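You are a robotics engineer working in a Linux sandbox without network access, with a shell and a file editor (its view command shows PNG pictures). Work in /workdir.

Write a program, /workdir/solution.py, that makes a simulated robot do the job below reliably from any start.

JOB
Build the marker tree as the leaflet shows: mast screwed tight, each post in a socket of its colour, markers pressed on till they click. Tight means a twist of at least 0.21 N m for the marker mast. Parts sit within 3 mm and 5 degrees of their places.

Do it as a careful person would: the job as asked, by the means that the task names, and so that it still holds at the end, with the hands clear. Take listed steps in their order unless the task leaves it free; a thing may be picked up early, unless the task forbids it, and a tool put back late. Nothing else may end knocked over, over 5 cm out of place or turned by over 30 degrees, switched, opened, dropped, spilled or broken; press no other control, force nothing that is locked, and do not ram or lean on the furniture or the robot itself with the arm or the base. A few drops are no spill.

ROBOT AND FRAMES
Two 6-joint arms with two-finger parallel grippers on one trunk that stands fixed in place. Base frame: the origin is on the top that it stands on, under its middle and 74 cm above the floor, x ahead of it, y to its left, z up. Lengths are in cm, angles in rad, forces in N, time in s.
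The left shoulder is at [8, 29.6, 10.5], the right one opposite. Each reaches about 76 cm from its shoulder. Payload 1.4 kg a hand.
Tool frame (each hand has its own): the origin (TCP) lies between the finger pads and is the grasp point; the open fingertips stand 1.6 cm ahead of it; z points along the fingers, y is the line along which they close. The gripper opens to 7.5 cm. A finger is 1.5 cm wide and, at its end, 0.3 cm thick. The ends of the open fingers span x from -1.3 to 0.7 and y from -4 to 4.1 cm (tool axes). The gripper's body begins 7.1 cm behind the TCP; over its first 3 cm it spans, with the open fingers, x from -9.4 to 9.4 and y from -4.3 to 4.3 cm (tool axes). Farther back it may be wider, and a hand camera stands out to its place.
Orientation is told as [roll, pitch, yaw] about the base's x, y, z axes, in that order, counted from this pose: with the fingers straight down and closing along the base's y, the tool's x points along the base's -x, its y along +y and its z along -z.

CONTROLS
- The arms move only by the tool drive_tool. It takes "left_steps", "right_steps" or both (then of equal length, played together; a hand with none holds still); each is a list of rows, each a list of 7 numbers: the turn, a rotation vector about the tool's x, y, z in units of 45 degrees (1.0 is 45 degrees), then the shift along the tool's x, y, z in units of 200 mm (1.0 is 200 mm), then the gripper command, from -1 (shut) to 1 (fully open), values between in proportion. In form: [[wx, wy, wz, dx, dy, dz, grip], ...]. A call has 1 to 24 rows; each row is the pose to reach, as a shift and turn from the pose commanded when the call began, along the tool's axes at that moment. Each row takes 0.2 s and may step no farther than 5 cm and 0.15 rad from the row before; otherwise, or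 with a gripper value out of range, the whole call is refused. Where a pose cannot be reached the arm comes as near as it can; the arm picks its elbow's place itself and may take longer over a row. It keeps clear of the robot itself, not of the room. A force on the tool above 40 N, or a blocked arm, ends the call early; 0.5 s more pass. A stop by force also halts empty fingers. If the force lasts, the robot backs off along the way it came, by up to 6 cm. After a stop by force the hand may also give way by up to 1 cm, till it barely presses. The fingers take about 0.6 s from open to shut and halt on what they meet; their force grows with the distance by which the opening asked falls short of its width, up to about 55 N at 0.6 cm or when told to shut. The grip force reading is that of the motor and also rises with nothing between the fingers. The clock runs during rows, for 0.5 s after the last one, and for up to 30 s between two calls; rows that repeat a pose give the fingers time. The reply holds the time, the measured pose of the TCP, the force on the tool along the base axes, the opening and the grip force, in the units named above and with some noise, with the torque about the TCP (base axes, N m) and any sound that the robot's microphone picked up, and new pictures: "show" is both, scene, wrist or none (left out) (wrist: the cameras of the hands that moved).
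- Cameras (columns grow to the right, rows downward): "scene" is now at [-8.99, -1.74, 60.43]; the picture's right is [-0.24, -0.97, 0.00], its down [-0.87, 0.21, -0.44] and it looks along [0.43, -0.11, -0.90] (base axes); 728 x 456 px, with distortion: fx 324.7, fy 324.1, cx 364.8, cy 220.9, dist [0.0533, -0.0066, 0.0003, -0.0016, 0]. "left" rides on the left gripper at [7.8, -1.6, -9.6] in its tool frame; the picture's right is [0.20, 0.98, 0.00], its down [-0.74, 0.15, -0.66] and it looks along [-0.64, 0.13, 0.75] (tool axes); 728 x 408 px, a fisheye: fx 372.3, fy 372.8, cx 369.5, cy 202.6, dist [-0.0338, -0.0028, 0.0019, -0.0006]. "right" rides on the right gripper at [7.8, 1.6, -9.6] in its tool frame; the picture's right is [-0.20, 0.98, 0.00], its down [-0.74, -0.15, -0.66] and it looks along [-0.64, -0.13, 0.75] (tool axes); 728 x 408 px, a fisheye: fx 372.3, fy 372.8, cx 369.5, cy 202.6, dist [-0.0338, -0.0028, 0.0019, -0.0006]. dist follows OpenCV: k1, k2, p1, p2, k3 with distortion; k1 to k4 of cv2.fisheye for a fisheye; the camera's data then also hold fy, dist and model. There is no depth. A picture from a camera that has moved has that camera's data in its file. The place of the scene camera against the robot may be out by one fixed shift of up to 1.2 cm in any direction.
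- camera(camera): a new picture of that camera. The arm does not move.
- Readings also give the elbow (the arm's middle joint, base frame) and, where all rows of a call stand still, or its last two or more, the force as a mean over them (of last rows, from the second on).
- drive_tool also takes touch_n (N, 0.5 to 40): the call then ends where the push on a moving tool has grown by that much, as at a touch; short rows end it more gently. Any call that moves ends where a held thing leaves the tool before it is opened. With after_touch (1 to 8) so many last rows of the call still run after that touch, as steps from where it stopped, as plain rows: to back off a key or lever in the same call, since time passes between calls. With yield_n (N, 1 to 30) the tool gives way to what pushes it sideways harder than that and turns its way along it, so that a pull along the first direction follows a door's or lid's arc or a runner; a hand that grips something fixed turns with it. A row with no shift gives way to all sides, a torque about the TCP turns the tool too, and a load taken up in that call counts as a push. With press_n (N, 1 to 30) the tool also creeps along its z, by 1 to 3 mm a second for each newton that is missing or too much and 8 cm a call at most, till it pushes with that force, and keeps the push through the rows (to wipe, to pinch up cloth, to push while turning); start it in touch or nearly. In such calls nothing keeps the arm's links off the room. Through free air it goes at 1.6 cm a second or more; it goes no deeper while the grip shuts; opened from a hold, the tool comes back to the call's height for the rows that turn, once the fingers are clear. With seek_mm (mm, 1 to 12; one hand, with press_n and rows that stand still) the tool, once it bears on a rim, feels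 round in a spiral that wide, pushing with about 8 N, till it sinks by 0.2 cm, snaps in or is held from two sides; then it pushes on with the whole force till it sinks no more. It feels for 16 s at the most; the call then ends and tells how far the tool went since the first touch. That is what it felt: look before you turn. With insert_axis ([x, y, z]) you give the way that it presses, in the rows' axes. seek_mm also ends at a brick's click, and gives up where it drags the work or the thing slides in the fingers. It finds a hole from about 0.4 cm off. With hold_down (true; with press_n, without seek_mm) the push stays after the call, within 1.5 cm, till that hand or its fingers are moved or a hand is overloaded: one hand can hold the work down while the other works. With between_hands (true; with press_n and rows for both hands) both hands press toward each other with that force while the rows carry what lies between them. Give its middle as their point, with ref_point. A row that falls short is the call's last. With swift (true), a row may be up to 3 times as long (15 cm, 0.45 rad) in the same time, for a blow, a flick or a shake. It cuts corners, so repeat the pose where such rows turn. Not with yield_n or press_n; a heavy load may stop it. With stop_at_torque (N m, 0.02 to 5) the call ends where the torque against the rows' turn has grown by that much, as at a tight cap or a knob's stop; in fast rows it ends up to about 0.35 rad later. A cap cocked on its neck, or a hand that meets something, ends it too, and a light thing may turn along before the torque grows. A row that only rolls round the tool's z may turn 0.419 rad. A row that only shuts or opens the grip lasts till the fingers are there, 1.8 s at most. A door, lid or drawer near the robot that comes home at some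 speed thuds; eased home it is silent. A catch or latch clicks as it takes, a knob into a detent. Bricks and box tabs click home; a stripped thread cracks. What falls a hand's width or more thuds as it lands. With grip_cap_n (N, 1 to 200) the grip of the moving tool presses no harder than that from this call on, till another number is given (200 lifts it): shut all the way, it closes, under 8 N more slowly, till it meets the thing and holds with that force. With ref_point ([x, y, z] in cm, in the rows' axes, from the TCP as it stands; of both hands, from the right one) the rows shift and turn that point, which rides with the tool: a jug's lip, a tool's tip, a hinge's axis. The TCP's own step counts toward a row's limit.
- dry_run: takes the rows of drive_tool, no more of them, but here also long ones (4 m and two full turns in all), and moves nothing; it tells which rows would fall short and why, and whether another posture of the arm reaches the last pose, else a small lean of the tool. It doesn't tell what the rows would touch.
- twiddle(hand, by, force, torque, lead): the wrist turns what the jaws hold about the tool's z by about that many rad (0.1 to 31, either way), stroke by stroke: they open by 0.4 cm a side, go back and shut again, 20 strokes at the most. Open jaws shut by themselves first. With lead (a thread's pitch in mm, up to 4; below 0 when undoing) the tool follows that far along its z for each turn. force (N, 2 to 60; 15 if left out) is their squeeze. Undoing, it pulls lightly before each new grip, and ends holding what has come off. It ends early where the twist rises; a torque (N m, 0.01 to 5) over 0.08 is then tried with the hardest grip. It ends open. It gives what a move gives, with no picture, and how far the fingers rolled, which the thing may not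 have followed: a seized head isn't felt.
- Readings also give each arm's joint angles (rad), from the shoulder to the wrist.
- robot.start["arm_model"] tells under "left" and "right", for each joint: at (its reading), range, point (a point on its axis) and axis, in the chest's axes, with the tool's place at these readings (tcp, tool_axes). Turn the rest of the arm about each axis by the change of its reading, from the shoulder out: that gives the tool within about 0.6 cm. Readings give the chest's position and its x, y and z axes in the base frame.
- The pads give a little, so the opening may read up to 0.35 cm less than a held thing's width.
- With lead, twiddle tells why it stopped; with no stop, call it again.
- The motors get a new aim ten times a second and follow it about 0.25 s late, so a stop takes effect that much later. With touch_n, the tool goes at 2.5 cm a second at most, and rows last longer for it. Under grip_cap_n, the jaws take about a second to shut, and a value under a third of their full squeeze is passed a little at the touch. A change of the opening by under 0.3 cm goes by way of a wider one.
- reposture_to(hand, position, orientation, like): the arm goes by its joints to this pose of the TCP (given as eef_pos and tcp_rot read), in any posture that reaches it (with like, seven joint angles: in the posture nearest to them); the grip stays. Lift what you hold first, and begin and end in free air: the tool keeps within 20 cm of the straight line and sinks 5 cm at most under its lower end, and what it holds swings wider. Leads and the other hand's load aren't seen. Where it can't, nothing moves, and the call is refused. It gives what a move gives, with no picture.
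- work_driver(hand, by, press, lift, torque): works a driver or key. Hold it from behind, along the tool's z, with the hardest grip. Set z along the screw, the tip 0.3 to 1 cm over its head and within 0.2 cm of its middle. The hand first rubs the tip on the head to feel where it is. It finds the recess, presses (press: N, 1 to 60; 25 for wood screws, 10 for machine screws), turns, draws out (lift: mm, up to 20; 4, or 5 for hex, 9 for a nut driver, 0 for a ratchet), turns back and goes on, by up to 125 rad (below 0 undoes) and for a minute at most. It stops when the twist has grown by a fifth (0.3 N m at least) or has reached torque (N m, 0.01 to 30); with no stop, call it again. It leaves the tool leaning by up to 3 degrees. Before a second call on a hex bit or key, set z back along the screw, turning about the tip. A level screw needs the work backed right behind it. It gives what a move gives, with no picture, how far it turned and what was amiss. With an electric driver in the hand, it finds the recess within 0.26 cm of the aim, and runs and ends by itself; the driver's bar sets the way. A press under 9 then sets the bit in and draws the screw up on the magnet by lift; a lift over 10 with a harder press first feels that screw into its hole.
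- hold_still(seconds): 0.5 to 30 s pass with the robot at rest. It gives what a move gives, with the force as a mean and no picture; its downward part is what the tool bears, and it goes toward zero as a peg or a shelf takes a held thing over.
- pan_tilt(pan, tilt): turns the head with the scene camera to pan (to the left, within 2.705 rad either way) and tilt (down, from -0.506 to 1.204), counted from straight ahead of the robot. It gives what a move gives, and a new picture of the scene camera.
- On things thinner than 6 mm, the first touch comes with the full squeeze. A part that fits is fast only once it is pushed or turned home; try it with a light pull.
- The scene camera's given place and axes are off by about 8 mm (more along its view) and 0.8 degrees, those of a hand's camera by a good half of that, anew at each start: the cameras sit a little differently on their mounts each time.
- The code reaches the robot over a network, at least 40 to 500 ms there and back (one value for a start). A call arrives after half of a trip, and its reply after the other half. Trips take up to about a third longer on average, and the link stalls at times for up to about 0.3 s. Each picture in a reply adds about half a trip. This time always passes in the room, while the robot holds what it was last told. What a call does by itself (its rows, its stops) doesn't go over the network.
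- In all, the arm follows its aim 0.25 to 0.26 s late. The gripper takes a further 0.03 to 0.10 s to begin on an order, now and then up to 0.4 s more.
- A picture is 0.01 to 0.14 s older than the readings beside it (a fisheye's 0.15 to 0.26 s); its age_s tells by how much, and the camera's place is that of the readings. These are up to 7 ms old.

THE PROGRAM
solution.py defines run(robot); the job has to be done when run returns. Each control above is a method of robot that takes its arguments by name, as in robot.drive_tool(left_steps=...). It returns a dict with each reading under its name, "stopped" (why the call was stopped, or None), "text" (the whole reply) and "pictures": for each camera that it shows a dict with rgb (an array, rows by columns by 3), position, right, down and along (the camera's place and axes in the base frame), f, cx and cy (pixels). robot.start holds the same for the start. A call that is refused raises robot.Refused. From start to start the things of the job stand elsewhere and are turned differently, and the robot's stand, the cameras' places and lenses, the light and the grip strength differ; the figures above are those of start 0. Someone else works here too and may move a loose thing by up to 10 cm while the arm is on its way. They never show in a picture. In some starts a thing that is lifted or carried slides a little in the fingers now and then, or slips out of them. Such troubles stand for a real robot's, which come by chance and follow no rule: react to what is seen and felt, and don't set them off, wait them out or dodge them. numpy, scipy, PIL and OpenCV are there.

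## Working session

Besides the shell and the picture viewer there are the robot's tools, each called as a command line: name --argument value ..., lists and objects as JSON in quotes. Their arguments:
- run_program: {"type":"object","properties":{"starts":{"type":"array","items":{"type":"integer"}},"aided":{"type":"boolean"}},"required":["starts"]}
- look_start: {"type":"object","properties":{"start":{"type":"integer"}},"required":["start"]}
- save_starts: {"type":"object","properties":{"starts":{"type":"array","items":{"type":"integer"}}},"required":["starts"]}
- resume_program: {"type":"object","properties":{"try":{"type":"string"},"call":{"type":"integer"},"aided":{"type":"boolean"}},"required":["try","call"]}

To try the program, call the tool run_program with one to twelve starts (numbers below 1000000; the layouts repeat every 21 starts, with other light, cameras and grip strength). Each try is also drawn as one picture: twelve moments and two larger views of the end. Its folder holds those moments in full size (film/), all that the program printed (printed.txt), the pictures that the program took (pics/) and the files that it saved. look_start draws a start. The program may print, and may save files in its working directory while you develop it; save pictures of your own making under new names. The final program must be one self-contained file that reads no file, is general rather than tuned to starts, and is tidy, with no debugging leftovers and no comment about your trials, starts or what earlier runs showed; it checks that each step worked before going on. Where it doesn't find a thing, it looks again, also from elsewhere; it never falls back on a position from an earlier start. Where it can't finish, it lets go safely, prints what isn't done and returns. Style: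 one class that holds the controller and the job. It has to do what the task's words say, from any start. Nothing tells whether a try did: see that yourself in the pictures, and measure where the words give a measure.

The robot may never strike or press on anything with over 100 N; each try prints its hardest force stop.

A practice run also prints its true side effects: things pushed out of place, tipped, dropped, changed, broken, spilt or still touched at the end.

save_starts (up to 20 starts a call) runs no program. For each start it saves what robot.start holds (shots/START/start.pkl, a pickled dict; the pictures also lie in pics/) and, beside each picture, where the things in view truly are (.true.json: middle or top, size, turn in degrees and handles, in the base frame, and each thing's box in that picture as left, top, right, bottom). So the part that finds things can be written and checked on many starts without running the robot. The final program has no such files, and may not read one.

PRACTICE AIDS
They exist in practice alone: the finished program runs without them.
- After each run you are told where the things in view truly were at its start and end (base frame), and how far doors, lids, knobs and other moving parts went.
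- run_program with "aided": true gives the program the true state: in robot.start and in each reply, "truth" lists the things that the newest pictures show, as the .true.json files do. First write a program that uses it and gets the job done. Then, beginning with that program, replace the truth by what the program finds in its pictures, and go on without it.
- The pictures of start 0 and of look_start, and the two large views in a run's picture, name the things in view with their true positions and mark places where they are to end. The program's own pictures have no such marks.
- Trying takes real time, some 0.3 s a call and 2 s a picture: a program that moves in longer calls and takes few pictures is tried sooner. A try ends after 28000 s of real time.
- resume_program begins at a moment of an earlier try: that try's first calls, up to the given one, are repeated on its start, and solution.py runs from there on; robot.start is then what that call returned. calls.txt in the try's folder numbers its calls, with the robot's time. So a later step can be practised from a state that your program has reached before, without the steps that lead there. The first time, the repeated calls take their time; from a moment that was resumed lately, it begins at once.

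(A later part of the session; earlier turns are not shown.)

```bash
cd /workdir/dev; cat src/30_core.py
```

```text
class TreeBuilder:
    """The controller and the job."""

    def __init__(self, robot):
        self.robot = robot
        self.random = np.random.default_rng(0)
        self.cov = np.zeros((0, 0))
        self.bodies = []
        self.sounds = ""
        self.barred, self.decoys = [], []
        self.floor = 0.0
        self.wall = None
        self.cells = grid(np.arange(-40, 100, 2), np.arange(-90, 91, 2), 0)
        self.on_table = np.zeros(len(self.cells), bool)
        self.unseen = np.ones(len(self.cells))
        self.stand = self.add_body("column", COLUMN, spread=[0.6, 0.6, 0.6, 0, 0, 0])
        self.head = self.add_body("head", parent=self.stand)
        self.cameras = {"scene": self.add_body("scene", parent=self.head, spread=[0.6, 0.6, 1.0] + [0.015] * 3)}
        self.hands = [self.add_hand("left", -1), self.add_hand("right", 1)]
        self.base, self.rack, self.leaflet, self.block, self.spider, self.collar, self.mast, self.large = (
            self.add_part(kind) for kind in
            ("base", "rack", "leaflet", "block", "spider", "collar", "mast", "large marker"))
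        self.posts = [self.add_part(colour + " post") for colour in COLOURS]
        self.small = [self.add_part("small marker") for _ in COLOURS]
        self.markers = [self.large, *self.small]
        self.parts = [self.spider, self.collar, self.mast, *self.posts, *self.small, self.large]
        self.aim = self.hands[0], self.hands[0].q
        self.read(robot.start)

    # ------------------------------------------------------------ the estimate

    def add_body(self, name, form=None, parent=None, pose=np.eye(4), spread=np.zeros(6)):
        """A frame in the filter, with a pose in its parent and an error in its own axes."""
        first = len(self.cov)
        self.cov = block_diag(self.cov, np.diag(np.square(spread)))
        body = Record(number=len(self.bodies), name=name, shape=form, parent=parent, pose=pose, errors=None,
                      slot=slice(first, len(self.cov)), known=True)
        self.bodies.append(body)
        return body

    def add_part(self, kind):
        part = self.add_body(kind, SHAPES[kind])
        part.known, part.fallen, part.foot = False, False, np.zeros(len(MARKER_RESTS))
        return part

    def add_hand(self, name, side):
        start, home = self.robot.start, frame((6, -30 * side, 0))
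        foot = self.add_body("foot", FOOT, pose=home, spread=[1, 1, 0.4, 0.015, 0.015, 0])
        spread = np.r_[0.02, 0.015, 0.015, 0.045, 0.04, 0.04, [0.005] * 4, self.passing_error()]
        hand = self.add_body(name, parent=foot, spread=spread)
        hand.side, hand.home, hand.held, hand.opening = side, home, None, 7.5
        hand.trim, hand.synced = np.zeros(6), False
        hand.errors, hand.slack = np.r_[np.zeros(6), SAG, np.zeros(6)], np.zeros(6)
        hand.q = hand.command = solve_arm(side, self.read_tool(start, name))
        hand.fingers = self.add_body("fingers", parent=hand)
        mount = inverse(self.read_tool(start, name)) @ self.given_pose(start["pictures"][name])
        hand.camera = self.cameras[name] = self.add_body(name, None, hand, mount, [0.45] * 3 + [0.008] * 3)
        return hand

    @staticmethod
    def passing_error():
        """Joint errors that change from one posture to the next."""
        return np.array([0.0012, 0.0007, 0.0007, 0.0012, 0.0012, 0.0012])

    @staticmethod
    def read_tool(reply, name):
        turn = Rotation.from_euler("xyz", reply[name + "_tcp_rot"]).as_rotvec()
        return frame(reply[name + "_eef_pos"], turn) @ DOWN

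    @staticmethod
    def given_pose(picture):
        axes = np.array([picture["right"], picture["down"], picture["along"]]).T
        return frame(picture["position"], Rotation.from_matrix(axes).as_rotvec())

    def true_joints(self, hand, q):
        return q + error_terms(q) @ hand.errors + hand.slack

    def foot_shift(self, hand):
        return hand.parent.pose @ inverse(hand.home)

    def tool_at(self, hand, q):
        """Where the tool truly is at these joint readings."""
        return self.foot_shift(hand) @ links(hand.side, self.true_joints(hand, q))[-1]

    def joints_for(self, hand, tool):
        """The joint readings at which the tool truly has this pose."""
        q = solve_arm(hand.side, inverse(self.foot_shift(hand)) @ tool)
        return 2 * q - self.true_joints(hand, q - hand.errors[:6]) - hand.errors[:6]

    def world(self, body):
        return np.eye(4) if body is None else self.world(body.parent) @ body.pose

    def middle(self, body):
        return apply(self.world(body), body.shape.centre)[0]

    def motion(self, body):
        """How the body moves, as a twist about the origin, with each number in the filter."""
        if body is None:
            return np.zeros((6, len(self.cov)))
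        motion = self.motion(body.parent)
        if body.errors is None:
            motion[:, body.slot] = adjoint(self.world(body))
        else:
            twists = joint_twists(body.side, self.true_joints(body, body.q))
            motion[:, body.slot] = adjoint(self.foot_shift(body)) @ twists @ error_terms(body.q)
        return motion

    def relative(self, reference, body):
        """The body's pose in the reference, and how it moves in its own axes with the filter's numbers."""
        pose = self.world(body)
        motion = adjoint(inverse(pose)) @ (self.motion(body) - self.motion(reference))
        return inverse(self.world(reference)) @ pose, motion

    def update_hand(self, hand):
        hand.pose = inverse(hand.home) @ links(hand.side, self.true_joints(hand, hand.q))[-1]

    def nudge(self, step):
        """Moves the whole estimate by a step in the filter's numbers."""
        rigid = [body for body in self.bodies if body.errors is None]
        steps = np.array([step[body.slot] for body in rigid])
        for body, change in zip(rigid, frame(steps[:, :3], steps[:, 3:])):
            body.pose = body.pose @ change
        for hand in self.hands:
            hand.errors = hand.errors + step[hand.slot]
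            self.update_hand(hand)

    def snapshot(self):
        return self.cov.copy(), [(b.parent, b.pose, b.errors, b.known) for b in self.bodies]

    def restore(self, snapshot):
        self.cov = snapshot[0].copy()
        for body, state in zip(self.bodies, snapshot[1]):
            body.parent, body.pose, body.errors, body.known = state

    def loosen(self, body, spread, axes=None):
        """Adds doubt to a body's pose, given in the axes of a world pose or else in its own."""
        carry = np.eye(6) if axes is None else adjoint(inverse(self.world(body)) @ axes)
        self.cov[body.slot, body.slot] += carry @ np.diag(np.square(spread)) @ carry.T

    def put(self, body, parent, pose, spread, axes=None):
        """Replaces all that was known of a body's pose."""
        body.parent, body.pose, body.known = parent, pose, True
        self.cov[body.slot] = self.cov[:, body.slot] = 0
        self.loosen(body, spread, axes)

    def attach(self, body, parent):
        """Lets a body ride on another parent from now on."""
        body.pose, motion = self.relative(parent, body)
        body.parent = parent
        self.cov[body.slot] = motion @ self.cov
        self.cov[:, body.slot] = self.cov @ motion.T

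    def impose(self, body, reference, spread, pose=None, axes=None):
        """Tells the filter that a body has this pose in a reference, or else the one it seems to have.
        The spread is in the axes of a world pose or else in its own; an infinite one leaves that axis open."""
        now, motion = self.relative(reference, body)
        told = np.isfinite(spread)
        carry = (np.eye(6) if axes is None else adjoint(inverse(axes) @ self.world(body)))[told]
        motion, miss = carry @ motion, carry @ twist(inverse(now) @ (now if pose is None else pose))
        gain = self.cov @ motion.T @ inverse(motion @ self.cov @ motion.T + np.diag(np.square(spread)[told]))
        self.nudge(gain @ miss)
        self.cov -= gain @ motion @ self.cov
        self.cov = (self.cov + self.cov.T) / 2

    # ------------------------------------------------------------ talking to the robot

    def call(self, control, **arguments):
        reply = getattr(self.robot, control)(**arguments)
        if "left_eef_pos" in reply:
            self.read(reply)
        return reply

    def read(self, reply):
        self.sounds += reply.get("text", "").lower()
        for hand in self.hands:
            q = solve_arm(hand.side, self.read_tool(reply, hand.name))
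            hand.slack = np.clip(hand.slack - (q - hand.q), -BACKLASH, BACKLASH)
            travel = abs(q - hand.q).max()
            kept = np.exp(-travel / 0.5) * (0.85 if travel > 0.002 else 1)
            passing = slice(hand.slot.stop - 6, hand.slot.stop)
            self.cov[passing] *= kept
            self.cov[:, passing] *= kept
            self.cov[passing, passing] += (1 - kept ** 2) * np.diag(self.passing_error() ** 2)
            hand.errors = hand.errors * np.r_[np.ones(10), np.full(6, kept)]
            hand.q, hand.width = q, reply[hand.name + "_gripper_width"]
            hand.force = np.array(reply[hand.name + "_force"])
            hand.torque = np.array(reply[hand.name + "_torque"])
            hand.fingers.shape = finger_shape(max(hand.width, 0))
            self.update_hand(hand)

    def view_of(self, name, picture):
        if name == "scene":
            self.head.pose = self.given_pose(picture)
        image = balanced(picture["rgb"])
        even = image * np.clip(110 / cv2.GaussianBlur(image.mean(2) + 1, (0, 0), 10), 0.8, 2.5)[..., None]
        smooth = cv2.GaussianBlur(even, (0, 0), 1.5)
        slopes = np.dstack([cv2.Sobel(smooth, cv2.CV_32F, 1, 0), cv2.Sobel(smooth, cv2.CV_32F, 0, 1)]) / 8
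        camera = self.cameras[name]
        camera.lens = Record(focal=np.array([picture["f"], picture["fy"]]), size=np.array(image.shape[1::-1]),
                             centre=np.array([picture["cx"], picture["cy"]]), dist=np.array(picture["dist"], float),
                             fisheye=picture["model"] == "fisheye")
        return Record(camera=camera, lens=camera.lens, image=image, even=even, slopes=slopes, hues=hues(image), scores={})

    def picture(self, name):
        return self.view_of(name, self.call("camera", camera=name)["pictures"][name])

    # ------------------------------------------------------------ fitting outlines

    def arm_beads(self, hand, q, width, true=True):
        """World beads (x, y, z, radius) of the links, the hand and the fingers at joint readings:
        where they truly are, or else where the robot's controller takes them to be."""
        poses = self.foot_shift(hand) @ links(hand.side, self.true_joints(hand, q)) if true else links(hand.side, q)
        groups = [(poses[link], beads) for link, beads in LINK_BEADS.items()]
        groups += [(poses[-1], hand_beads(hand.side, width)), (poses[-1], finger_beads(width))]
        return [self.moved_beads(pose, beads) for pose, beads in groups]

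    @staticmethod
    def moved_beads(pose, beads):
        centres = apply(pose, beads[:, :3])
        return np.concatenate([centres, np.broadcast_to(beads[:, 3:], centres.shape[:-1] + (1,))], -1)

    def cast(self, camera, rays):
        """Depth, material and body number of what rays in the camera's axes should meet; else the table."""
        pose = self.world(camera)
        eye, rays = pose[:3, 3], rays @ pose[:3, :3].T
        depth, material, owner = np.full(len(rays), np.inf), np.zeros(len(rays), int), np.full(len(rays), -1)
        for hand in self.hands:
            groups = self.arm_beads(hand, hand.q, hand.width)[:3 if hand.camera is camera else 5]
            beads = np.vstack(groups)
            along = rays @ (beads[:, :3] - eye).T
            hit = (along > 0) & (norm(beads[:, :3] - eye) ** 2 - along ** 2 < beads[:, 3] ** 2)
            depth = np.minimum(depth, np.where(hit, along - beads[:, 3], np.inf).min(1))
        material[np.isfinite(depth)] = MATERIAL_INDEX["robot"]
        for body in self.bodies:
            if body.shape is None or not body.known:
                continue
            back = inverse(self.world(body))
            start = apply(back, eye)[0]
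            sight, turned = body.shape.centre - start, rays @ back[:3, :3].T
            near = np.flatnonzero(sight @ sight - (turned @ sight) ** 2 < body.shape.radius ** 2)
            for solid in body.shape.solids if len(near) else ():
                reach = first_hit(solid, start, turned[near])
                closer = reach < depth[near]
                hit = near[closer]
                depth[hit], material[hit], owner[hit] = reach[closer], MATERIAL_INDEX[solid.material], body.number
        return depth, material, owner

    def edges(self, view, body):
        """The pieces of a body's outline that the picture should show clearly, or None if too few."""
        pose, motion = self.relative(view.camera, body)
        lens, centre = view.lens, apply(pose, body.shape.centre)[0]
        if centre[2] < -body.shape.radius:
            return None
        eye, step = inverse(pose)[:3, 3], 4 * norm(centre) / lens.focal[0]
        local, pieces = np.hstack([outline(solid, eye, step) for solid in body.shape.solids])
        points, pieces = apply(pose, local), pieces @ pose[:3, :3].T
        across = np.cross(unit(points), unit(pieces))
        keep = in_picture(lens, points) & (norm(across) > 0.2)
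        if keep.sum() < 10:
            return None
        local, points, pieces, across = local[keep], points[keep], pieces[keep], unit(across[keep])
        aside = np.array([-1.5, -0.15, 0.15, 1.5])[:, None, None] * across / lens.focal[0]
        depth, material, owner = (a.reshape(4, -1) for a in self.cast(view.camera, unit(unit(points) + aside).reshape(-1, 3)))
        contrasts = CONTRAST[material[0], material[3]]
        keep = ((material[0] == material[1]) & (material[2] == material[3]) & contrasts.any(1)
                & (depth[1:3].min(0) > norm(points) - 0.4) & (owner[1:3] == body.number).any(0))
        if keep.sum() < 10:
            return None
        local, points, pieces, across = local[keep], points[keep], pieces[keep], across[keep]
        pixels = project(lens, points)
        flow = np.stack([project(lens, points + 1e-3 * axis) - pixels for axis in pose[:3, :3].T], -1) / 1e-3
        along = project(lens, points + pieces) - pixels
        normals = unit(along[:, ::-1] * [-1, 1])
        normals *= np.sign(np.sum((project(lens, points + 0.01 * across) - pixels) * normals, 1))[:, None]
        mine = owner[:, keep] == body.number
        return Record(pixels=pixels, normals=normals, contrasts=contrasts[keep], motion=motion, range=norm(centre),
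                      share=np.minimum(norm(along) / 4, 1), outward=mine[1].astype(float) - mine[2],
                      flow=np.concatenate([flow, np.cross(local[:, None], flow)], -1))

    def rough_fit(self, view, edges, modes):
        """Tries many poses within the doubt; gives the best one as weights of the modes."""
        some = self.random.permutation(len(edges.pixels))[:100]
        flow = edges.flow[some] @ edges.motion @ modes
        across = np.einsum("na,nak->nk", edges.normals[some], flow)
        variances, axes = np.linalg.eigh(across.T @ across / len(some))
        wide = variances > 0.6 ** 2
        if not wide.any():
            return np.zeros(modes.shape[1])
        count = int(min(3 * np.prod(1 + 1.5 * np.sqrt(variances[wide])), 40000))
        trials = unit(self.random.normal(size=(count, wide.sum())))
        trials = 3.5 * trials * self.random.random((count, 1)) ** (1 / wide.sum()) @ axes[:, wide].T
        expected = (edges.normals[some, :, None] * edges.contrasts[some, None]).reshape(-1, 6).astype(np.float32)

        def merit(weights):
            pixels = edges.pixels[some] + (weights @ flow.reshape(-1, flow.shape[-1]).T).reshape(len(weights), -1, 2)
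            rise = np.einsum("tnc,nc->tn", pixel_values(view.slopes, pixels), expected)
            return np.clip(rise, -4, 8).mean(1) - 0.04 * norm(weights) ** 2

        for jitter in (2.0, 1.0, 0.0):
            merits = np.concatenate([merit(part) for part in np.array_split(trials, 1 + len(trials) // 3000)])
            best = trials[np.argsort(-merits)[:10]]
            noise = self.random.normal(size=(20, *best.shape[:1], wide.sum())) * np.minimum(jitter / np.sqrt(variances[wide]), 0.5)
            trials = np.vstack([best, *(best + noise @ axes[:, wide].T)])
        return best[0]

    def fit(self, view, body, least=0.55):
        """Fits a body to the picture. Gives the share of its outline that was found, or None if it is
        out of view. The estimate changes only if that share is high enough."""
        edges = self.edges(view, body)
        if edges is None:
            return None
        before = self.snapshot()
        variances, axes = np.linalg.eigh(edges.motion @ self.cov @ edges.motion.T)
        real = variances > 1e-10
        modes = self.cov @ edges.motion.T @ axes[:, real] / np.sqrt(variances[real])
        count = modes.shape[1]
        weights = np.r_[self.rough_fit(view, edges, modes), np.zeros(7)]
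        self.nudge(modes @ weights[:count])
        for reach in (4, 2):
            edges = self.edges(view, body)
            if edges is None:
                self.restore(before)
                return None
            offsets, strength = nearest_edges(view.even, edges.pixels, edges.normals, edges.contrasts, reach)
            slope = np.einsum("na,nak->nk", edges.normals, edges.flow)
            model_error = np.r_[np.full(3, 0.01 + 0.0005 * edges.range), np.full(3, 0.002)]
            rows = np.c_[slope @ edges.motion @ modes, slope * model_error, 0.3 * edges.outward]
            start = weights[:count].copy()
            target = offsets + rows[:, :count] @ start
            for scale in reach * np.array([0.8, 0.5, 0.35, 0.3, 0.3]):
                trust = edges.share * strength / (1 + ((target - rows @ weights) / scale) ** 2) ** 2 / 0.8 ** 2
                information = rows.T @ (rows * trust[:, None]) + np.eye(count + 7)
                weights = np.linalg.solve(information, rows.T @ (trust * target))
            self.nudge(modes @ (weights[:count] - start))
        score = np.average((abs(target - rows @ weights) < 1) & (strength > 0), weights=edges.share)
        view.scores[body.number] = score
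        if score < least or norm(weights[:count]) > 5.5:
            self.restore(before)
            return min(score, least - 0.01)
        self.cov -= modes @ (np.eye(count) - inverse(information)[:count, :count]) @ modes.T
        self.cov = (self.cov + self.cov.T) / 2
        return score
```

```bash
cd /workdir/dev; cat src/40_find.py src/50_move.py
```

```text
    # ------------------------------------------------------------ finding things

    def see(self, view, wanted=()):
        """Fits all known things to a picture and looks in it for those of the wanted that aren't known."""
        if view.camera.parent in self.hands:
            self.fit(view, view.camera.parent.fingers, 0.7)
        for body in (self.base, self.rack, self.spider, self.mast, self.collar, *self.posts, *self.markers):
            if body.known:
                near = norm(self.relative(view.camera, body)[0][:3, 3]) < 16
                self.fit(view, body, 0.45 if near else 0.6)
                if body in self.markers and body.parent is None and self.shown(view, body, 0.45 if near else 0.6):
                    self.note_foot(view, body)
        for body in wanted:
            if not body.known and (self.rack.known or body not in self.posts):
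                self.find(view, body)
        return view

    def shown(self, view, body, least=0.6):
        return view.scores.get(body.number, 0) >= least

    def note_foot(self, view, marker):
        """Adds up the evidence for each way that a marker's black foot may point, and follows the best."""
        globe, foot = marker.shape.solids
        camera, centre = self.world(view.camera), apply(self.world(marker), globe.centre)[0]
        eye, across = camera[:3, 3] - centre, np.linspace(-1.5, 1.5, 25) * globe.radius
        rays = unit(apply(swing(UP, unit(eye)), grid(across, across, 0)) - eye)
        seen = rays @ camera[:3, :3]
        _, material, owner = self.cast(view.camera, seen)
        clear = in_picture(view.lens, seen, 1) & ((material == 0) | np.isin(owner, [marker.number, self.rack.number]))
        if clear.sum() < 200:
            return
        brightness = pixel_values(view.image, project(view.lens, seen)).mean(1)
        dark = np.clip((0.45 - brightness / np.percentile(brightness[clear], 70)) / 0.15, -1, 1) * clear
        behind = first_hit(globe, eye + globe.centre, rays)
        areas = [first_hit(foot, eye @ rest[:3, :3] + globe.centre, rays @ rest[:3, :3]) < behind for rest in MARKER_RESTS]
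        marker.foot = marker.foot + np.array(areas) @ dark * min(1, 25 / norm(eye)) ** 2
        best = np.argmax(marker.foot + 8 * (np.arange(len(MARKER_RESTS)) == 0))
        if MARKER_RESTS[best][:3, 2] @ self.world(marker)[:3, 2] < 0.93:
            pose = frame(centre) @ MARKER_RESTS[best] @ frame(-globe.centre)
            self.try_pose(view, marker, self.rest_of(marker, pose))

    def table_outline(self):
        return cv2.convexHull(self.cells[self.on_table, :2].astype(np.float32))[:, 0]

    def inside_table(self, points):
        """How far points lie inside the part of the table that has been seen."""
        corners = self.table_outline()
        inward = unit(np.roll(corners, -1, 0) - corners)[:, ::-1] * [-1, 1]
        return np.min(points[..., :2] @ inward.T - np.sum(corners * inward, 1), -1)

    def note_table(self, view):
        """Notes which cells show table and which have now been looked at."""
        points = apply(inverse(self.world(view.camera)), self.cells)
        chosen = np.flatnonzero(in_picture(view.lens, points) & (norm(points) < 3 * self.world(view.camera)[2, 3]))
        points = points[chosen]
        clear = self.cast(view.camera, unit(points))[0] > norm(points) - 3
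        plain = cv2.erode(view.hues["table"].astype(np.uint8), np.ones((5, 5)))
        _, labels, stats, _ = cv2.connectedComponentsWithStats(plain)
        wide = (stats[:, cv2.CC_STAT_AREA] > 3000)[labels] & (plain > 0)
        self.on_table[chosen[clear & pixel_values(wide, project(view.lens, points))]] = True
        self.unseen[chosen[clear]] *= 1 - self.chance(norm(points[clear]))

    @staticmethod
    def chance(distances):
        """How likely a small thing is to be noticed from so far."""
        return np.clip(1.05 - distances / 200, 0, 0.9)

    def ground(self, points):
        """Height of what a thing at these places stands on."""
        height = np.zeros(points.shape[:-1])
        for board in (self.rack, self.block):
            if board.known:
                local = apply(inverse(self.world(board)), points * [1, 1, 0] + 0.3 * UP)
                height[distance(board.shape.solids[0], local).reshape(height.shape) < 0] = 0.585
        return height

    def taken_pixels(self, view):
        """Where the picture shows the robot or a thing that is accounted for."""
        width, height = view.lens.size
        pixels = grid(np.arange(1, height, 3), np.arange(1, width, 3), 0)[:, 1::-1]
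        _, material, owner = self.cast(view.camera, unproject(view.lens, pixels))
        doubtful = [part.number for part in self.parts if part.known and view.scores.get(part.number, 1) < 0.4]
        taken = (material > 0) & ~np.isin(owner, [self.rack.number, self.block.number, *doubtful])
        taken = taken.reshape(len(range(1, height, 3)), -1).astype(np.uint8)
        return cv2.resize(taken, (width, height), interpolation=cv2.INTER_NEAREST) > 0

    def likeness(self, view, taken, name, poses):
        """How well the hues of the picture agree with a thing at each pose."""
        seen, shares = inverse(self.world(view.camera)) @ poses, []
        for hue, points in PROBES[name].items():
            points = apply(seen, points)
            pixels = project(view.lens, points)
            hidden = pixel_values(taken, pixels) | ~in_picture(view.lens, points, 1)
            shares.append(np.where(hidden, 0.5, pixel_values(view.hues[hue], pixels)).mean(1))
        return np.prod(np.array(shares) + 0.02, 0) ** (1 / len(shares))

    def guesses(self, view, body):
        """Poses at which the hues suggest a thing, best first."""
        taken, camera = self.taken_pixels(view), self.world(view.camera)
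        hue, anchors = next(iter(PROBES[body.name].items()))
        pixels = np.argwhere(view.hues[hue] & ~taken)[:, ::-1]
        if len(pixels) < 3:
            return []
        rays = unproject(view.lens, pixels) @ camera[:3, :3].T
        rays = rays[rays[:, 2] < -0.3]
        rays = rays[self.inside_table(camera[:3, 3] - rays * camera[2, 3] / rays[:, 2:]) > -15]
        if len(rays) < 3:
            return []
        count = min(150 * len(rays), 15000)
        rests = [np.eye(4), LYING.get(body.name, np.eye(4)) if body.fallen else np.eye(4)]
        poses = spin(self.random.uniform(-np.pi, np.pi, count)) @ self.random.choice(rests, count)
        rays, anchors = self.random.choice(rays, count), apply(poses, self.random.choice(anchors, count)[:, None])[:, 0]
        places = camera[:3, 3] - anchors + rays * (anchors[:, 2:] - camera[2, 3]) / rays[:, 2:]
        if body in self.parts:
            places += rays * self.ground(places + anchors)[:, None] / rays[:, 2:]
        poses = frame(places) @ poses
        scores = self.likeness(view, taken, body.name, poses) * (self.inside_table(places) > -3)
        found, size = [], body.shape.radius
        while len(found) < 8 and scores.max() > 0.5:
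            best = poses[scores.argmax()]
            scores[norm(poses[:, :2, 3] - best[:2, 3]) < min(1.3 * size, 4)] = 0
            for step in (0.2, 0.1, 0.05, 0.03):
                jitter = self.random.normal(size=(200, 3)) * step * [size / 2, size / 2, 1]
                jitter[0] = 0
                trials = frame(best[:3, 3] + jitter * [1, 1, 0], jitter * UP) @ frame(-best[:3, 3]) @ best
                merits = self.likeness(view, taken, body.name, trials)
                good = trials[merits > merits.max() - 0.02]
                best = good[norm(good[:, :3] - good[:, :3].mean(0)).sum(1).argmin()]
            found.append((merits.max(), best))
        return [pose for merit, pose in sorted(found, key=lambda pair: -pair[0]) if merit > 0.68]

    def lay(self, body, pose, doubt, turn_doubt):
        """Assumes that a thing rests at about this pose."""
        lying = tilt(pose) > 0.5
        turning = lying or body not in self.parts or body is self.spider
        slant = (0.12 if body in self.markers else 0.04) if lying else 0.003 if body in self.parts else 0
        middle = apply(pose, body.shape.centre)[0] if lying else pose[:3, 3]
        by_board = body in self.parts and self.ground(middle + ring(1.5, 0)).any()
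        spread = [doubt, doubt, 0.25 if by_board else 0.1 if lying else 0.015, slant, slant, turn_doubt * turning]
        self.put(body, None, pose, spread, frame(middle))

    def try_pose(self, view, body, pose):
        """Fits a thing from a guess that was made in this picture."""
        self.lay(body, pose, 6, 0.5)
        sight = pose[:3, 3] - self.world(view.camera)[:3, 3]
        doubt = 0.003 * norm(sight) + 0.04 * body.shape.radius
        self.impose(body, view.camera, [doubt, doubt] + [np.inf] * 4, axes=frame(pose[:3, 3]) @ swing(UP, unit(sight)))
        self.impose(body, view.camera, [np.inf] * 5 + [0.12 if body in self.markers else 0.06], axes=frame(pose[:3, 3]))
        return self.fit(view, body, 0.4 if body is self.leaflet else 0.6) or 0

    def find(self, view, body):
        """Looks for a thing anywhere in a picture."""
        before, best = self.snapshot(), (0, None)
        for pose in self.guesses(view, body):
            score = self.try_pose(view, body, pose)
            if score >= (0.4 if body is self.leaflet else 0.6) and score > best[0] + 0.05 and self.plausible(view, body):
                best = score, self.snapshot()
            self.restore(before)
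        view.scores[body.number] = best[0]
        if best[1] is None:
            return False
        self.restore(best[1])
        if body in self.markers:
            self.note_foot(view, body)
        if body is self.rack:
            for post, cup in zip(self.posts, CUPS):
                self.put(post, self.rack, frame((*cup, 0.7)), [0.03, 0.03, 0.02, 0.015, 0.015, 0])
        return True

    def plausible(self, view, body):
        """Rules out things that are found in another one or where a closer look has found nothing twice,
        and tells apart the pale round things, whose outlines are much alike from afar."""
        centre = self.middle(body)
        for other in self.parts:
            if other.known and other is not body and other.name == body.name and self.shown(view, other):
                if norm(self.middle(other) - centre) < 1.2:
                    return False
        if sum(norm(decoy - centre) < 2.5 for decoy in self.decoys) > 1:
            return False
        if body is self.block:
            return self.rack.known and norm(centre - self.middle(self.rack)) > 20
        if body not in (self.collar, *self.markers):
            along = apply(self.relative(view.camera, body)[0], body.shape.beads[:, :3])
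            return tilt(body.pose) < 0.5 or np.mean(self.cast(view.camera, unit(along))[2] == body.number) > 0.7
        seen = self.relative(view.camera, body)[0]
        inner, outer = (pixel_values(view.image, project(view.lens, apply(seen, points))).sum(1)
                        for points in PROBES[body.name].values())
        if body is self.collar:
            return np.median(inner) > 1.3 * np.median(outer)
        return np.median(inner) > np.median(outer) * 0.95 and self.shown(view, body, 0.7)

    # ------------------------------------------------------------ keeping clear

    def own_gaps(self, hand, q, width):
        """How far the beads from the forearm out are from where the controller refuses to go."""
        shoulder, upper, *outer = self.arm_beads(hand, q, width, true=False)
        group = np.repeat(np.arange(len(outer)), [beads.shape[1] for beads in outer])
        beads, inner = np.concatenate(outer, 1), np.concatenate([shoulder, upper], 1)
        points, radii = beads[..., :3], beads[..., 3] + np.array([-0.8, 0, 0.4, 0.5])[group]
        gaps = np.min([distance(solid, points) for solid in SHUNNED], 0)
        between = norm(points[:, group > 1, None] - inner[:, None, :, :3]) - inner[:, None, :, 3]
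        gaps[:, group > 1] = np.minimum(gaps[:, group > 1], between.min(2) + 0.3)
        return gaps - radii

    def other(self, hand):
        return self.hands[hand is self.hands[0]]

    def obstacles(self):
        return [body for body in self.bodies if body.shape is not None and body.known and body.parent not in self.hands]

    def gaps(self, hand, q, width, touch=(), load=None, alone=False):
        """Free distance of each bead of the arm and of its load, at each posture. The fingers may touch
        some things. An arm that is alone counts on the other one being folded away."""
        groups = self.arm_beads(hand, q, width)[1:]
        if load is not None:
            groups.append(self.moved_beads(self.tool_at(hand, q) @ load.pose, load.shape.beads))
        group = np.repeat(np.arange(len(groups)), [g.shape[1] for g in groups])
        beads = np.concatenate(groups, 1)
        points, radii = beads[..., :3], beads[..., 3] + np.array([0.5, 0.5, 0.4, 0.2, 0, 0])[group]
        gaps = points[..., 2] - radii - np.where(group > 0, self.floor, 0) + 0.15 * (group == 4)
        if self.wall is not None:
            gaps = np.minimum(gaps, self.wall.offset - points @ self.wall.normal - radii)
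        other, outer = self.other(hand), (group > 0) & (group < 5)
        gaps[:, outer] = np.minimum(gaps[:, outer], self.own_gaps(hand, q, width))
        gaps, points, radii = gaps.ravel(), points.reshape(-1, 3), radii.ravel()
        group = np.tile(group, len(q))
        theirs = self.arm_beads(other, self.folded(other, 0) if alone else other.q, other.width)
        theirs = np.vstack(theirs[:2] if alone else theirs[:5])
        gaps = np.minimum(gaps, (cdist(points, theirs[:, :3]) - theirs[:, 3]).min(1) - radii - 1)
        things = self.obstacles()
        poses = [self.world(body) for body in things]
        ranges = cdist([apply(pose, body.shape.centre)[0] for body, pose in zip(things, poses)], points) - radii
        for body, pose, away in zip(things, poses, ranges):
            near = away < body.shape.radius + 4
            if body in touch:
                near &= group != 4
            elif body is hand.parent:
                near &= group > 1
            near = np.flatnonzero(near)
            if len(near):
                local = apply(inverse(pose), points[near])
                nearest = np.min([distance(solid, local) for solid in body.shape.solids], 0)
                gaps[near] = np.minimum(gaps[near], nearest - radii[near] - 1.5 * (body is self.leaflet))
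        return gaps.reshape(len(q), -1)

    def rate(self, hand, tools, width, touch=()):
        """Cost of having the tool pass through each row of poses; infinite where it can't."""
        q = self.joints_for(hand, tools.reshape(-1, *tools.shape[-3:]))
        room = joint_room(q).min(1)
        cost = np.full(len(q), np.inf)
        usable = np.flatnonzero(room > 0.03)
        for rows in np.array_split(usable, 1 + len(usable) // 200) if len(usable) else ():
            gaps = self.gaps(hand, q[rows].reshape(-1, 6), width, touch, alone=True).reshape(len(rows), -1)
            crowding = np.sort(np.exp(-np.maximum(gaps, 0) / 0.5), 1)[:, -20:].sum(1) / 5
            crowding += 60 * np.maximum(0.15 - gaps.min(1), 0)
            twisting = 0.15 * (q[rows, 0, 5] ** 2 + 3 * (q[rows, 0, 4] - np.pi / 2) ** 2)
            failed = sum(4 * np.exp(-self.span(q[rows, 0], posture) ** 2 / 150) for arm, posture in self.barred if arm is hand)
            cost[rows] = np.where(gaps.min(1) > -0.3, crowding + twisting + failed + 3 * np.exp(-room[rows] / 0.08), np.inf)
        return cost.reshape(tools.shape[:-3])

    def route(self, hand, goal):
        """Postures through which straight joint moves lead freely to a goal, or None. The way has to
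        get clearer as it leaves its ends."""
        ends = np.array([hand.q, goal])
        tools = self.tool_at(hand, ends)
        tight = self.gaps(hand, ends, hand.width, load=hand.held).min(1)
        exits = [tools @ lift(-away) for away in (3, 6, 10)] + [lift(away) @ tools for away in (3, 6, 10)]
        exits = self.joints_for(hand, np.vstack(exits + [tools @ frame((away, 0, -2)) for away in (-6, 6)]))

        def free(first, last, steps):
            q = np.linspace(first, last, steps, axis=1).reshape(-1, 6)
            away = cdist(self.tool_at(hand, q)[:, :3, 3], tools[:, :3, 3])
            margin = np.minimum((tight - 0.1 + widening * away).min(1), 2.0)
            good = self.gaps(hand, q, hand.width, load=hand.held).min(1) > margin
            return (good & (joint_room(q) > min(0, joint_room(ends).min()))).reshape(-1, steps).all(1)

        def passable(postures):
            return all(free(a[None], b[None], 3 + int(self.span(a, b))).all() for a, b in zip(postures, postures[1:]))

        for scatter, widening in ((0.15, 0.2), (0.3, 0.2), (0.5, 0.15), (0.2, 0.08), (0.7, 0.08), (0.4, 0.04), (0.9, 0.04)):
            if passable(ends):
                return [goal]
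            shares = self.random.choice([0, 0, 0.25, 0.5, 0.75, 1, 1], (400, 1))
            vias = hand.q + shares * (goal - hand.q) + self.random.normal(size=(400, 6)) * scatter * [0.5, 1, 1, 1, 0.5, 1]
            vias = np.vstack([exits, vias])
            vias = vias[joint_room(vias) > 0.03]
            vias = vias[free(vias, vias, 1)][:120]
            if len(vias) == 0:
                continue
            firsts, lasts = (vias[free(np.broadcast_to(end, vias.shape), vias, 10)] for end in ends)
            lengths = self.span(hand.q, firsts)[:, None] + self.span(firsts[:, None], lasts) + self.span(lasts, goal)
            order = np.argsort(lengths, axis=None)[:240]
            firsts, lasts = firsts[order // max(len(lasts), 1)], lasts[order % max(len(lasts), 1)]
            between = free(firsts, lasts, 6) if len(order) else []
            for first, last in list(zip(firsts[between], lasts[between]))[:25]:
                postures = [first, goal] if (first == last).all() else [first, last, goal]
                if passable([hand.q] + postures):
                    return postures
        return None

    @staticmethod
    def span(first, last):
        """Roughly how far the hand's parts move between two postures."""
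        return norm((last - first) * [45, 45, 35, 24, 17, 12])

    # ------------------------------------------------------------ moving

    def play(self, hand, postures, **options):
        """Commands a posture for each row. Gives False if a torque that was asked for stops the arm,
        and raises RuntimeError if anything else does."""
        for first in range(0, len(postures), 24):
            rows = np.asarray(postures[first:first + 24])
            steps = twist(inverse(links(hand.side, hand.command)[-1]) @ links(hand.side, rows)[-1])
            grip = np.full((len(rows), 1), np.clip(hand.opening / 3.75 - 1, -1, 1))
            steps = np.hstack([steps[:, 3:] / (np.pi / 4), steps[:, :3] / 20, grip])
            try:
                reply = self.call("drive_tool", **{hand.name + "_steps": steps.tolist()}, **options)
            except self.robot.Refused as refusal:
                raise RuntimeError(f"a move was refused: {refusal}") from refusal
            hand.command = rows[-1]
            if reply["stopped"] or "out of reach" in reply["text"]:
                hand.command, hand.synced = hand.q, False
                if options and "torque" in str(reply["stopped"]):
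                    return False
                raise RuntimeError(f"the {hand.name} arm stopped short: {reply['stopped'] or 'out of reach'}")
        return True

    def sync(self, hand):
        """Makes the commanded pose known again if it isn't, by commanding the pose that the arm has."""
        if hand.synced:
            return
        tool = links(hand.side, hand.q)[-1]
        orientation = Rotation.from_matrix((tool @ DOWN)[:3, :3]).as_euler("xyz")
        hand.command, hand.trim = hand.q, np.zeros(6)
        try:
            self.call("reposture_to", hand=hand.name, position=tool[:3, 3].tolist(), orientation=orientation.tolist())
            hand.synced = True
        except self.robot.Refused:
            hand.synced = False

    def paced(self, hand, first, last, speed):
        """Rows for a straight joint move that starts and ends gently."""
        tools = links(hand.side, np.linspace(first, last, 21))[-1]
        steps = twist(inverse(tools[:-1]) @ tools[1:])
        rows = 20 * np.pi / 2 * max(norm(steps[:, :3]).max() / speed, norm(steps[:, 3:]).max() / 0.135)
        return first + ease(int(rows) + 2)[:, None] * (last - first)

    def travel(self, hand, goal):
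        """Takes the arm to a posture by a free way."""
        self.aim = hand, goal
        self.sync(hand)
        postures = self.route(hand, goal)
        if postures is None:
            raise RuntimeError(f"no free way for the {hand.name} arm")
        stops = [hand.command] + postures
        hand.trim = np.zeros(6)
        self.play(hand, np.vstack([self.paced(hand, a, b, 4.2) for a, b in zip(stops, stops[1:])] + [goal]))

    def pushing(self, hand, q, force):
        """What to add to a posture's command so that the soft joints push the tool with a force."""
        point = links(hand.side, q)[-1][:3, 3]
        return joint_twists(hand.side, q).T @ np.r_[force, np.cross(point, force)] / STIFFNESS

    def slide(self, hand, tool, speed=0.8, push=0.0, shake=0.0):
        """Moves the tool on a straight line, ending with a push downward or with a fading shake
        that frees the joints from their friction."""
        self.sync(hand)
        start = self.world(hand)
        way = twist(inverse(start) @ tool)
        shares = ease(int(max(norm(way[:3]) / speed, norm(way[3:]) / 0.08, abs(push) / 3)) + 2)[:, None]
        q = self.joints_for(hand, start @ frame(shares * way[:3], shares * way[3:]))
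        if joint_room(q).min() < -0.03:
            raise RuntimeError(f"the {hand.name} arm can't reach there")
        extra = hand.trim + self.pushing(hand, q[-1], -push * UP)
        rows = q + (1 - shares) * (hand.command - hand.q) + shares * extra
        waves = np.array([1, 1, -1, -1] * 3) * np.linspace(1, 0, 12) if shake else np.zeros(1)
        rows = np.vstack([rows, rows[-1] + shake * np.outer(waves, [0.7, 1, -1, 1, 1, 1])])
        self.play(hand, np.clip(rows, JOINT_LOW + 0.005, JOINT_HIGH - 0.005))

    def settle(self, hand, tool, within, point=np.zeros(3)):
        """Brings the tool to a pose in free air until a point that rides with it is within some distance."""
        for attempt in range(4):
            self.slide(hand, tool, shake=0.008)
            if norm((apply(self.world(hand), point) - apply(tool, point))[0] * [1, 1, 0.4]) < within:
                break
            hand.trim = hand.trim + np.clip(self.joints_for(hand, tool) - hand.q, -0.02, 0.02) / (attempt + 2)

    def set_opening(self, hand, opening):
        if opening != hand.opening:
            self.sync(hand)
            hand.opening = opening
            self.play(hand, [hand.command] * 2)
```

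```bash
cd /workdir/dev; cat src/60_survey.py
```

```text
    # ------------------------------------------------------------ looking around

    def look(self, hand, wanted=()):
        return self.see(self.picture(hand.name), wanted)

    def missing(self):
        order = [self.rack, self.base, self.spider, self.leaflet, self.block, self.mast, self.collar, *self.markers]
        return [body for body in order + [post for post in self.posts if post.fallen] if not body.known]

    def look_over(self, view):
        """Takes in a picture of the table at large."""
        self.see(view)
        self.note_table(view)
        for body in self.missing():
            if not any(other.name == body.name and not other.known for other in self.bodies[:body.number]):
                if self.find(view, body) and body in (self.rack, self.block):
                    for part in self.parts:
                        if part.known and part.parent is None and self.ground(self.middle(part)) > self.world(part)[2, 3] + 0.3:
                            self.try_pose(view, part, self.rest_of(part, part.pose))
        if self.rack.known:
            normal = self.world(self.rack)[:3, 1]
            self.wall = Record(normal=normal, offset=np.max(self.cells[self.on_table] @ normal) - 1)
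        return view

    def pan(self, pan, tilt_down):
        return self.view_of("scene", self.call("pan_tilt", pan=pan, tilt=tilt_down)["pictures"]["scene"])

    def folded(self, hand, heading):
        """A posture with the hand drawn in, above all that stands on the table."""
        tool = frame((6, -30 * hand.side, 0), (0, 0, heading)) @ frame((24, 0, 20), (0, -0.25, 0)) @ DOWN
        return solve_arm(hand.side, tool)

    def park(self, hand, shunned=None):
        """Folds the arm and turns it away from the middle and from some beads, as far as there is room."""
        postures = np.array([self.folded(hand, -hand.side * heading) for heading in np.arange(1.2, -1.5, -0.2)])
        merit = np.minimum(self.gaps(hand, postures, 7.5, load=hand.held, alone=True).min(1), 2.5) * 10
        if shunned is not None:
            beads = np.concatenate(self.arm_beads(hand, postures, 7.5)[2:5], 1)
            apart = norm(beads[:, :, None, :3] - shunned[:, :3]) - beads[..., 3:] - shunned[:, 3]
            merit += np.minimum(apart.min((1, 2)), 6)
        goal = postures[np.argmax(merit)]
        if self.span(hand.q, goal) > 3:
            self.travel(hand, goal)

    def go(self, hand, goal):
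        """Takes one arm to a posture, with the other one out of its way."""
        self.park(self.other(hand), np.vstack(self.arm_beads(hand, goal, hand.width)))
        self.travel(hand, goal)

    def viewpoints(self, hand, count=500):
        """Random postures that are well clear of everything, and the camera's pose at each."""
        draw = self.random.uniform
        heading, reach = draw(-2.2, 2.6, count) * hand.side, draw(16, 52, count)
        places = np.c_[6 + reach * np.cos(heading), reach * np.sin(heading) - 30 * hand.side, draw(14, 24, count)]
        tools = frame(places) @ spin(heading) @ frame(turn=draw([-0.5, -0.7, 0], [0.5, 0.2, 0], (count, 3)))
        q = self.joints_for(hand, tools @ spin(draw(-1.9, 1.9, count)) @ DOWN)
        q = q[joint_room(q) > 0.06]
        beads = np.concatenate(self.arm_beads(hand, q, 7.5)[3:5], 1)
        home = norm(beads[..., :2] - hand.home[:2, 3]) < 32
        q = q[((self.inside_table(beads) > 2) | home).all(1) & (self.gaps(hand, q, 7.5).min(1) > 2.5)]
        return q, self.tool_at(hand, q) @ hand.camera.pose

    def best_view(self, hands, points, weights, tried):
        """The hand and posture from which the most weight of points should be seen."""
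        best = 0, None, None
        for hand in hands:
            q, cameras = self.viewpoints(hand)
            if len(q) == 0:
                continue
            seen = apply(inverse(cameras), points)
            pixels = project(hand.camera.lens, seen)
            visible = in_picture(hand.camera.lens, seen, 25) & (pixels[..., 1] < 160 + 0.5 * abs(pixels[..., 0] - 365))
            visible &= norm(seen) < 2.5 * cameras[:, None, 2, 3]
            for index, eye in enumerate(cameras[:, :3, 3]):
                for body in (self.stand, *(h.parent for h in self.hands)):
                    back = inverse(self.world(body))
                    start, ends = apply(back, eye)[0], apply(back, points)
                    for solid in body.shape.solids:
                        visible[index] &= first_hit(solid, start, unit(ends - start)) > norm(ends - start) - 1
            merits = (visible * self.chance(norm(seen))) @ weights
            for other, posture in tried:
                if other is hand:
                    merits *= 1 - 0.9 * np.exp(-norm((q - posture) * [0.7, 1, 1, 1.5, 1.5, 0.7]) ** 2)
            if merits.max() > best[0]:
                best = merits.max(), hand, q[merits.argmax()]
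        return best[1:]

    def take_best_view(self, hands, points, weights, tried):
        hand, posture = self.best_view(hands, points, weights, tried)
        if hand is None:
            return None
        tried.append((hand, posture))
        try:
            self.travel(hand, posture)
        except RuntimeError:
            return None
        return self.picture(hand.name)

    def wake(self):
        """Takes in the first pictures and lifts both hands."""
        for name, picture in self.robot.start["pictures"].items():
            view = self.view_of(name, picture)
            if name != "scene":
                self.see(view)
        for hand in self.hands:
            with suppress(RuntimeError):
                self.sync(hand)
                self.play(hand, self.paced(hand, hand.command, self.folded(hand, hand.side * hand.q[0]), 3.5))

    def survey(self):
        """Finds everything on the table, and learns the errors of both arms from what their cameras see."""
        for pan in (0.0, 0.6, -0.6):
            self.look_over(self.pan(pan, 1.1))
        self.floor, tried = 11, []
        for hand in self.hands:
            self.park(self.other(hand))
            marks = np.vstack([apply(self.world(body), body.shape.beads[::3, :3])
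                               for body in (self.base, self.rack, self.spider) if body.known] or [self.cells[::20]])
            for _ in range(4):
                view = self.take_best_view([hand], marks, np.ones(len(marks)), tried)
                if view is not None:
                    self.look_over(view)
        self.search([body for body in self.missing() if body is not self.block])

    def search(self, wanted):
        """Looks till the wanted things are known: with the scene camera, and from wherever most is yet to be seen."""
        tried = []
        for attempt in range(25):
            self.floor = 0 if self.mast.known and self.rack.known else 11
            if all(body.known for body in wanted):
                return
            for body in wanted:
                body.fallen |= attempt > 8
            near = cdist(self.cells, [hand.home[:3, 3] for hand in self.hands]).min(1)
            chosen = np.flatnonzero((self.inside_table(self.cells) > -4) & (near < 70))
            places = self.cells[self.random.choice(chosen, 600, p=self.unseen[chosen] / self.unseen[chosen].sum())]
            if attempt % 4 == 0:
                for hand in self.hands:
                    self.park(hand)
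                bearing = np.median(np.arctan2(places[:, 1], places[:, 0] + 25))
                self.look_over(self.pan(bearing + self.random.uniform(-0.3, 0.3), 1.1))
                continue
            view = self.take_best_view(self.hands, places, np.ones(len(places)), tried)
            if view is not None:
                self.look_over(view)
        self.decoys = []
        raise RuntimeError("not found: " + ", ".join(body.name for body in wanted if not body.known))

    def lose(self, part):
        """Gives up a part's place; it is then looked for near that place first."""
        place = self.world(part)[:3, 3]
        self.unseen = 0.003 + np.exp(-(norm((self.cells - place)[:, :2]) / 14) ** 2)
        self.put(part, None, frame(place), np.zeros(6))
        part.known, part.fallen, part.foot = False, True, np.zeros(len(MARKER_RESTS))
```

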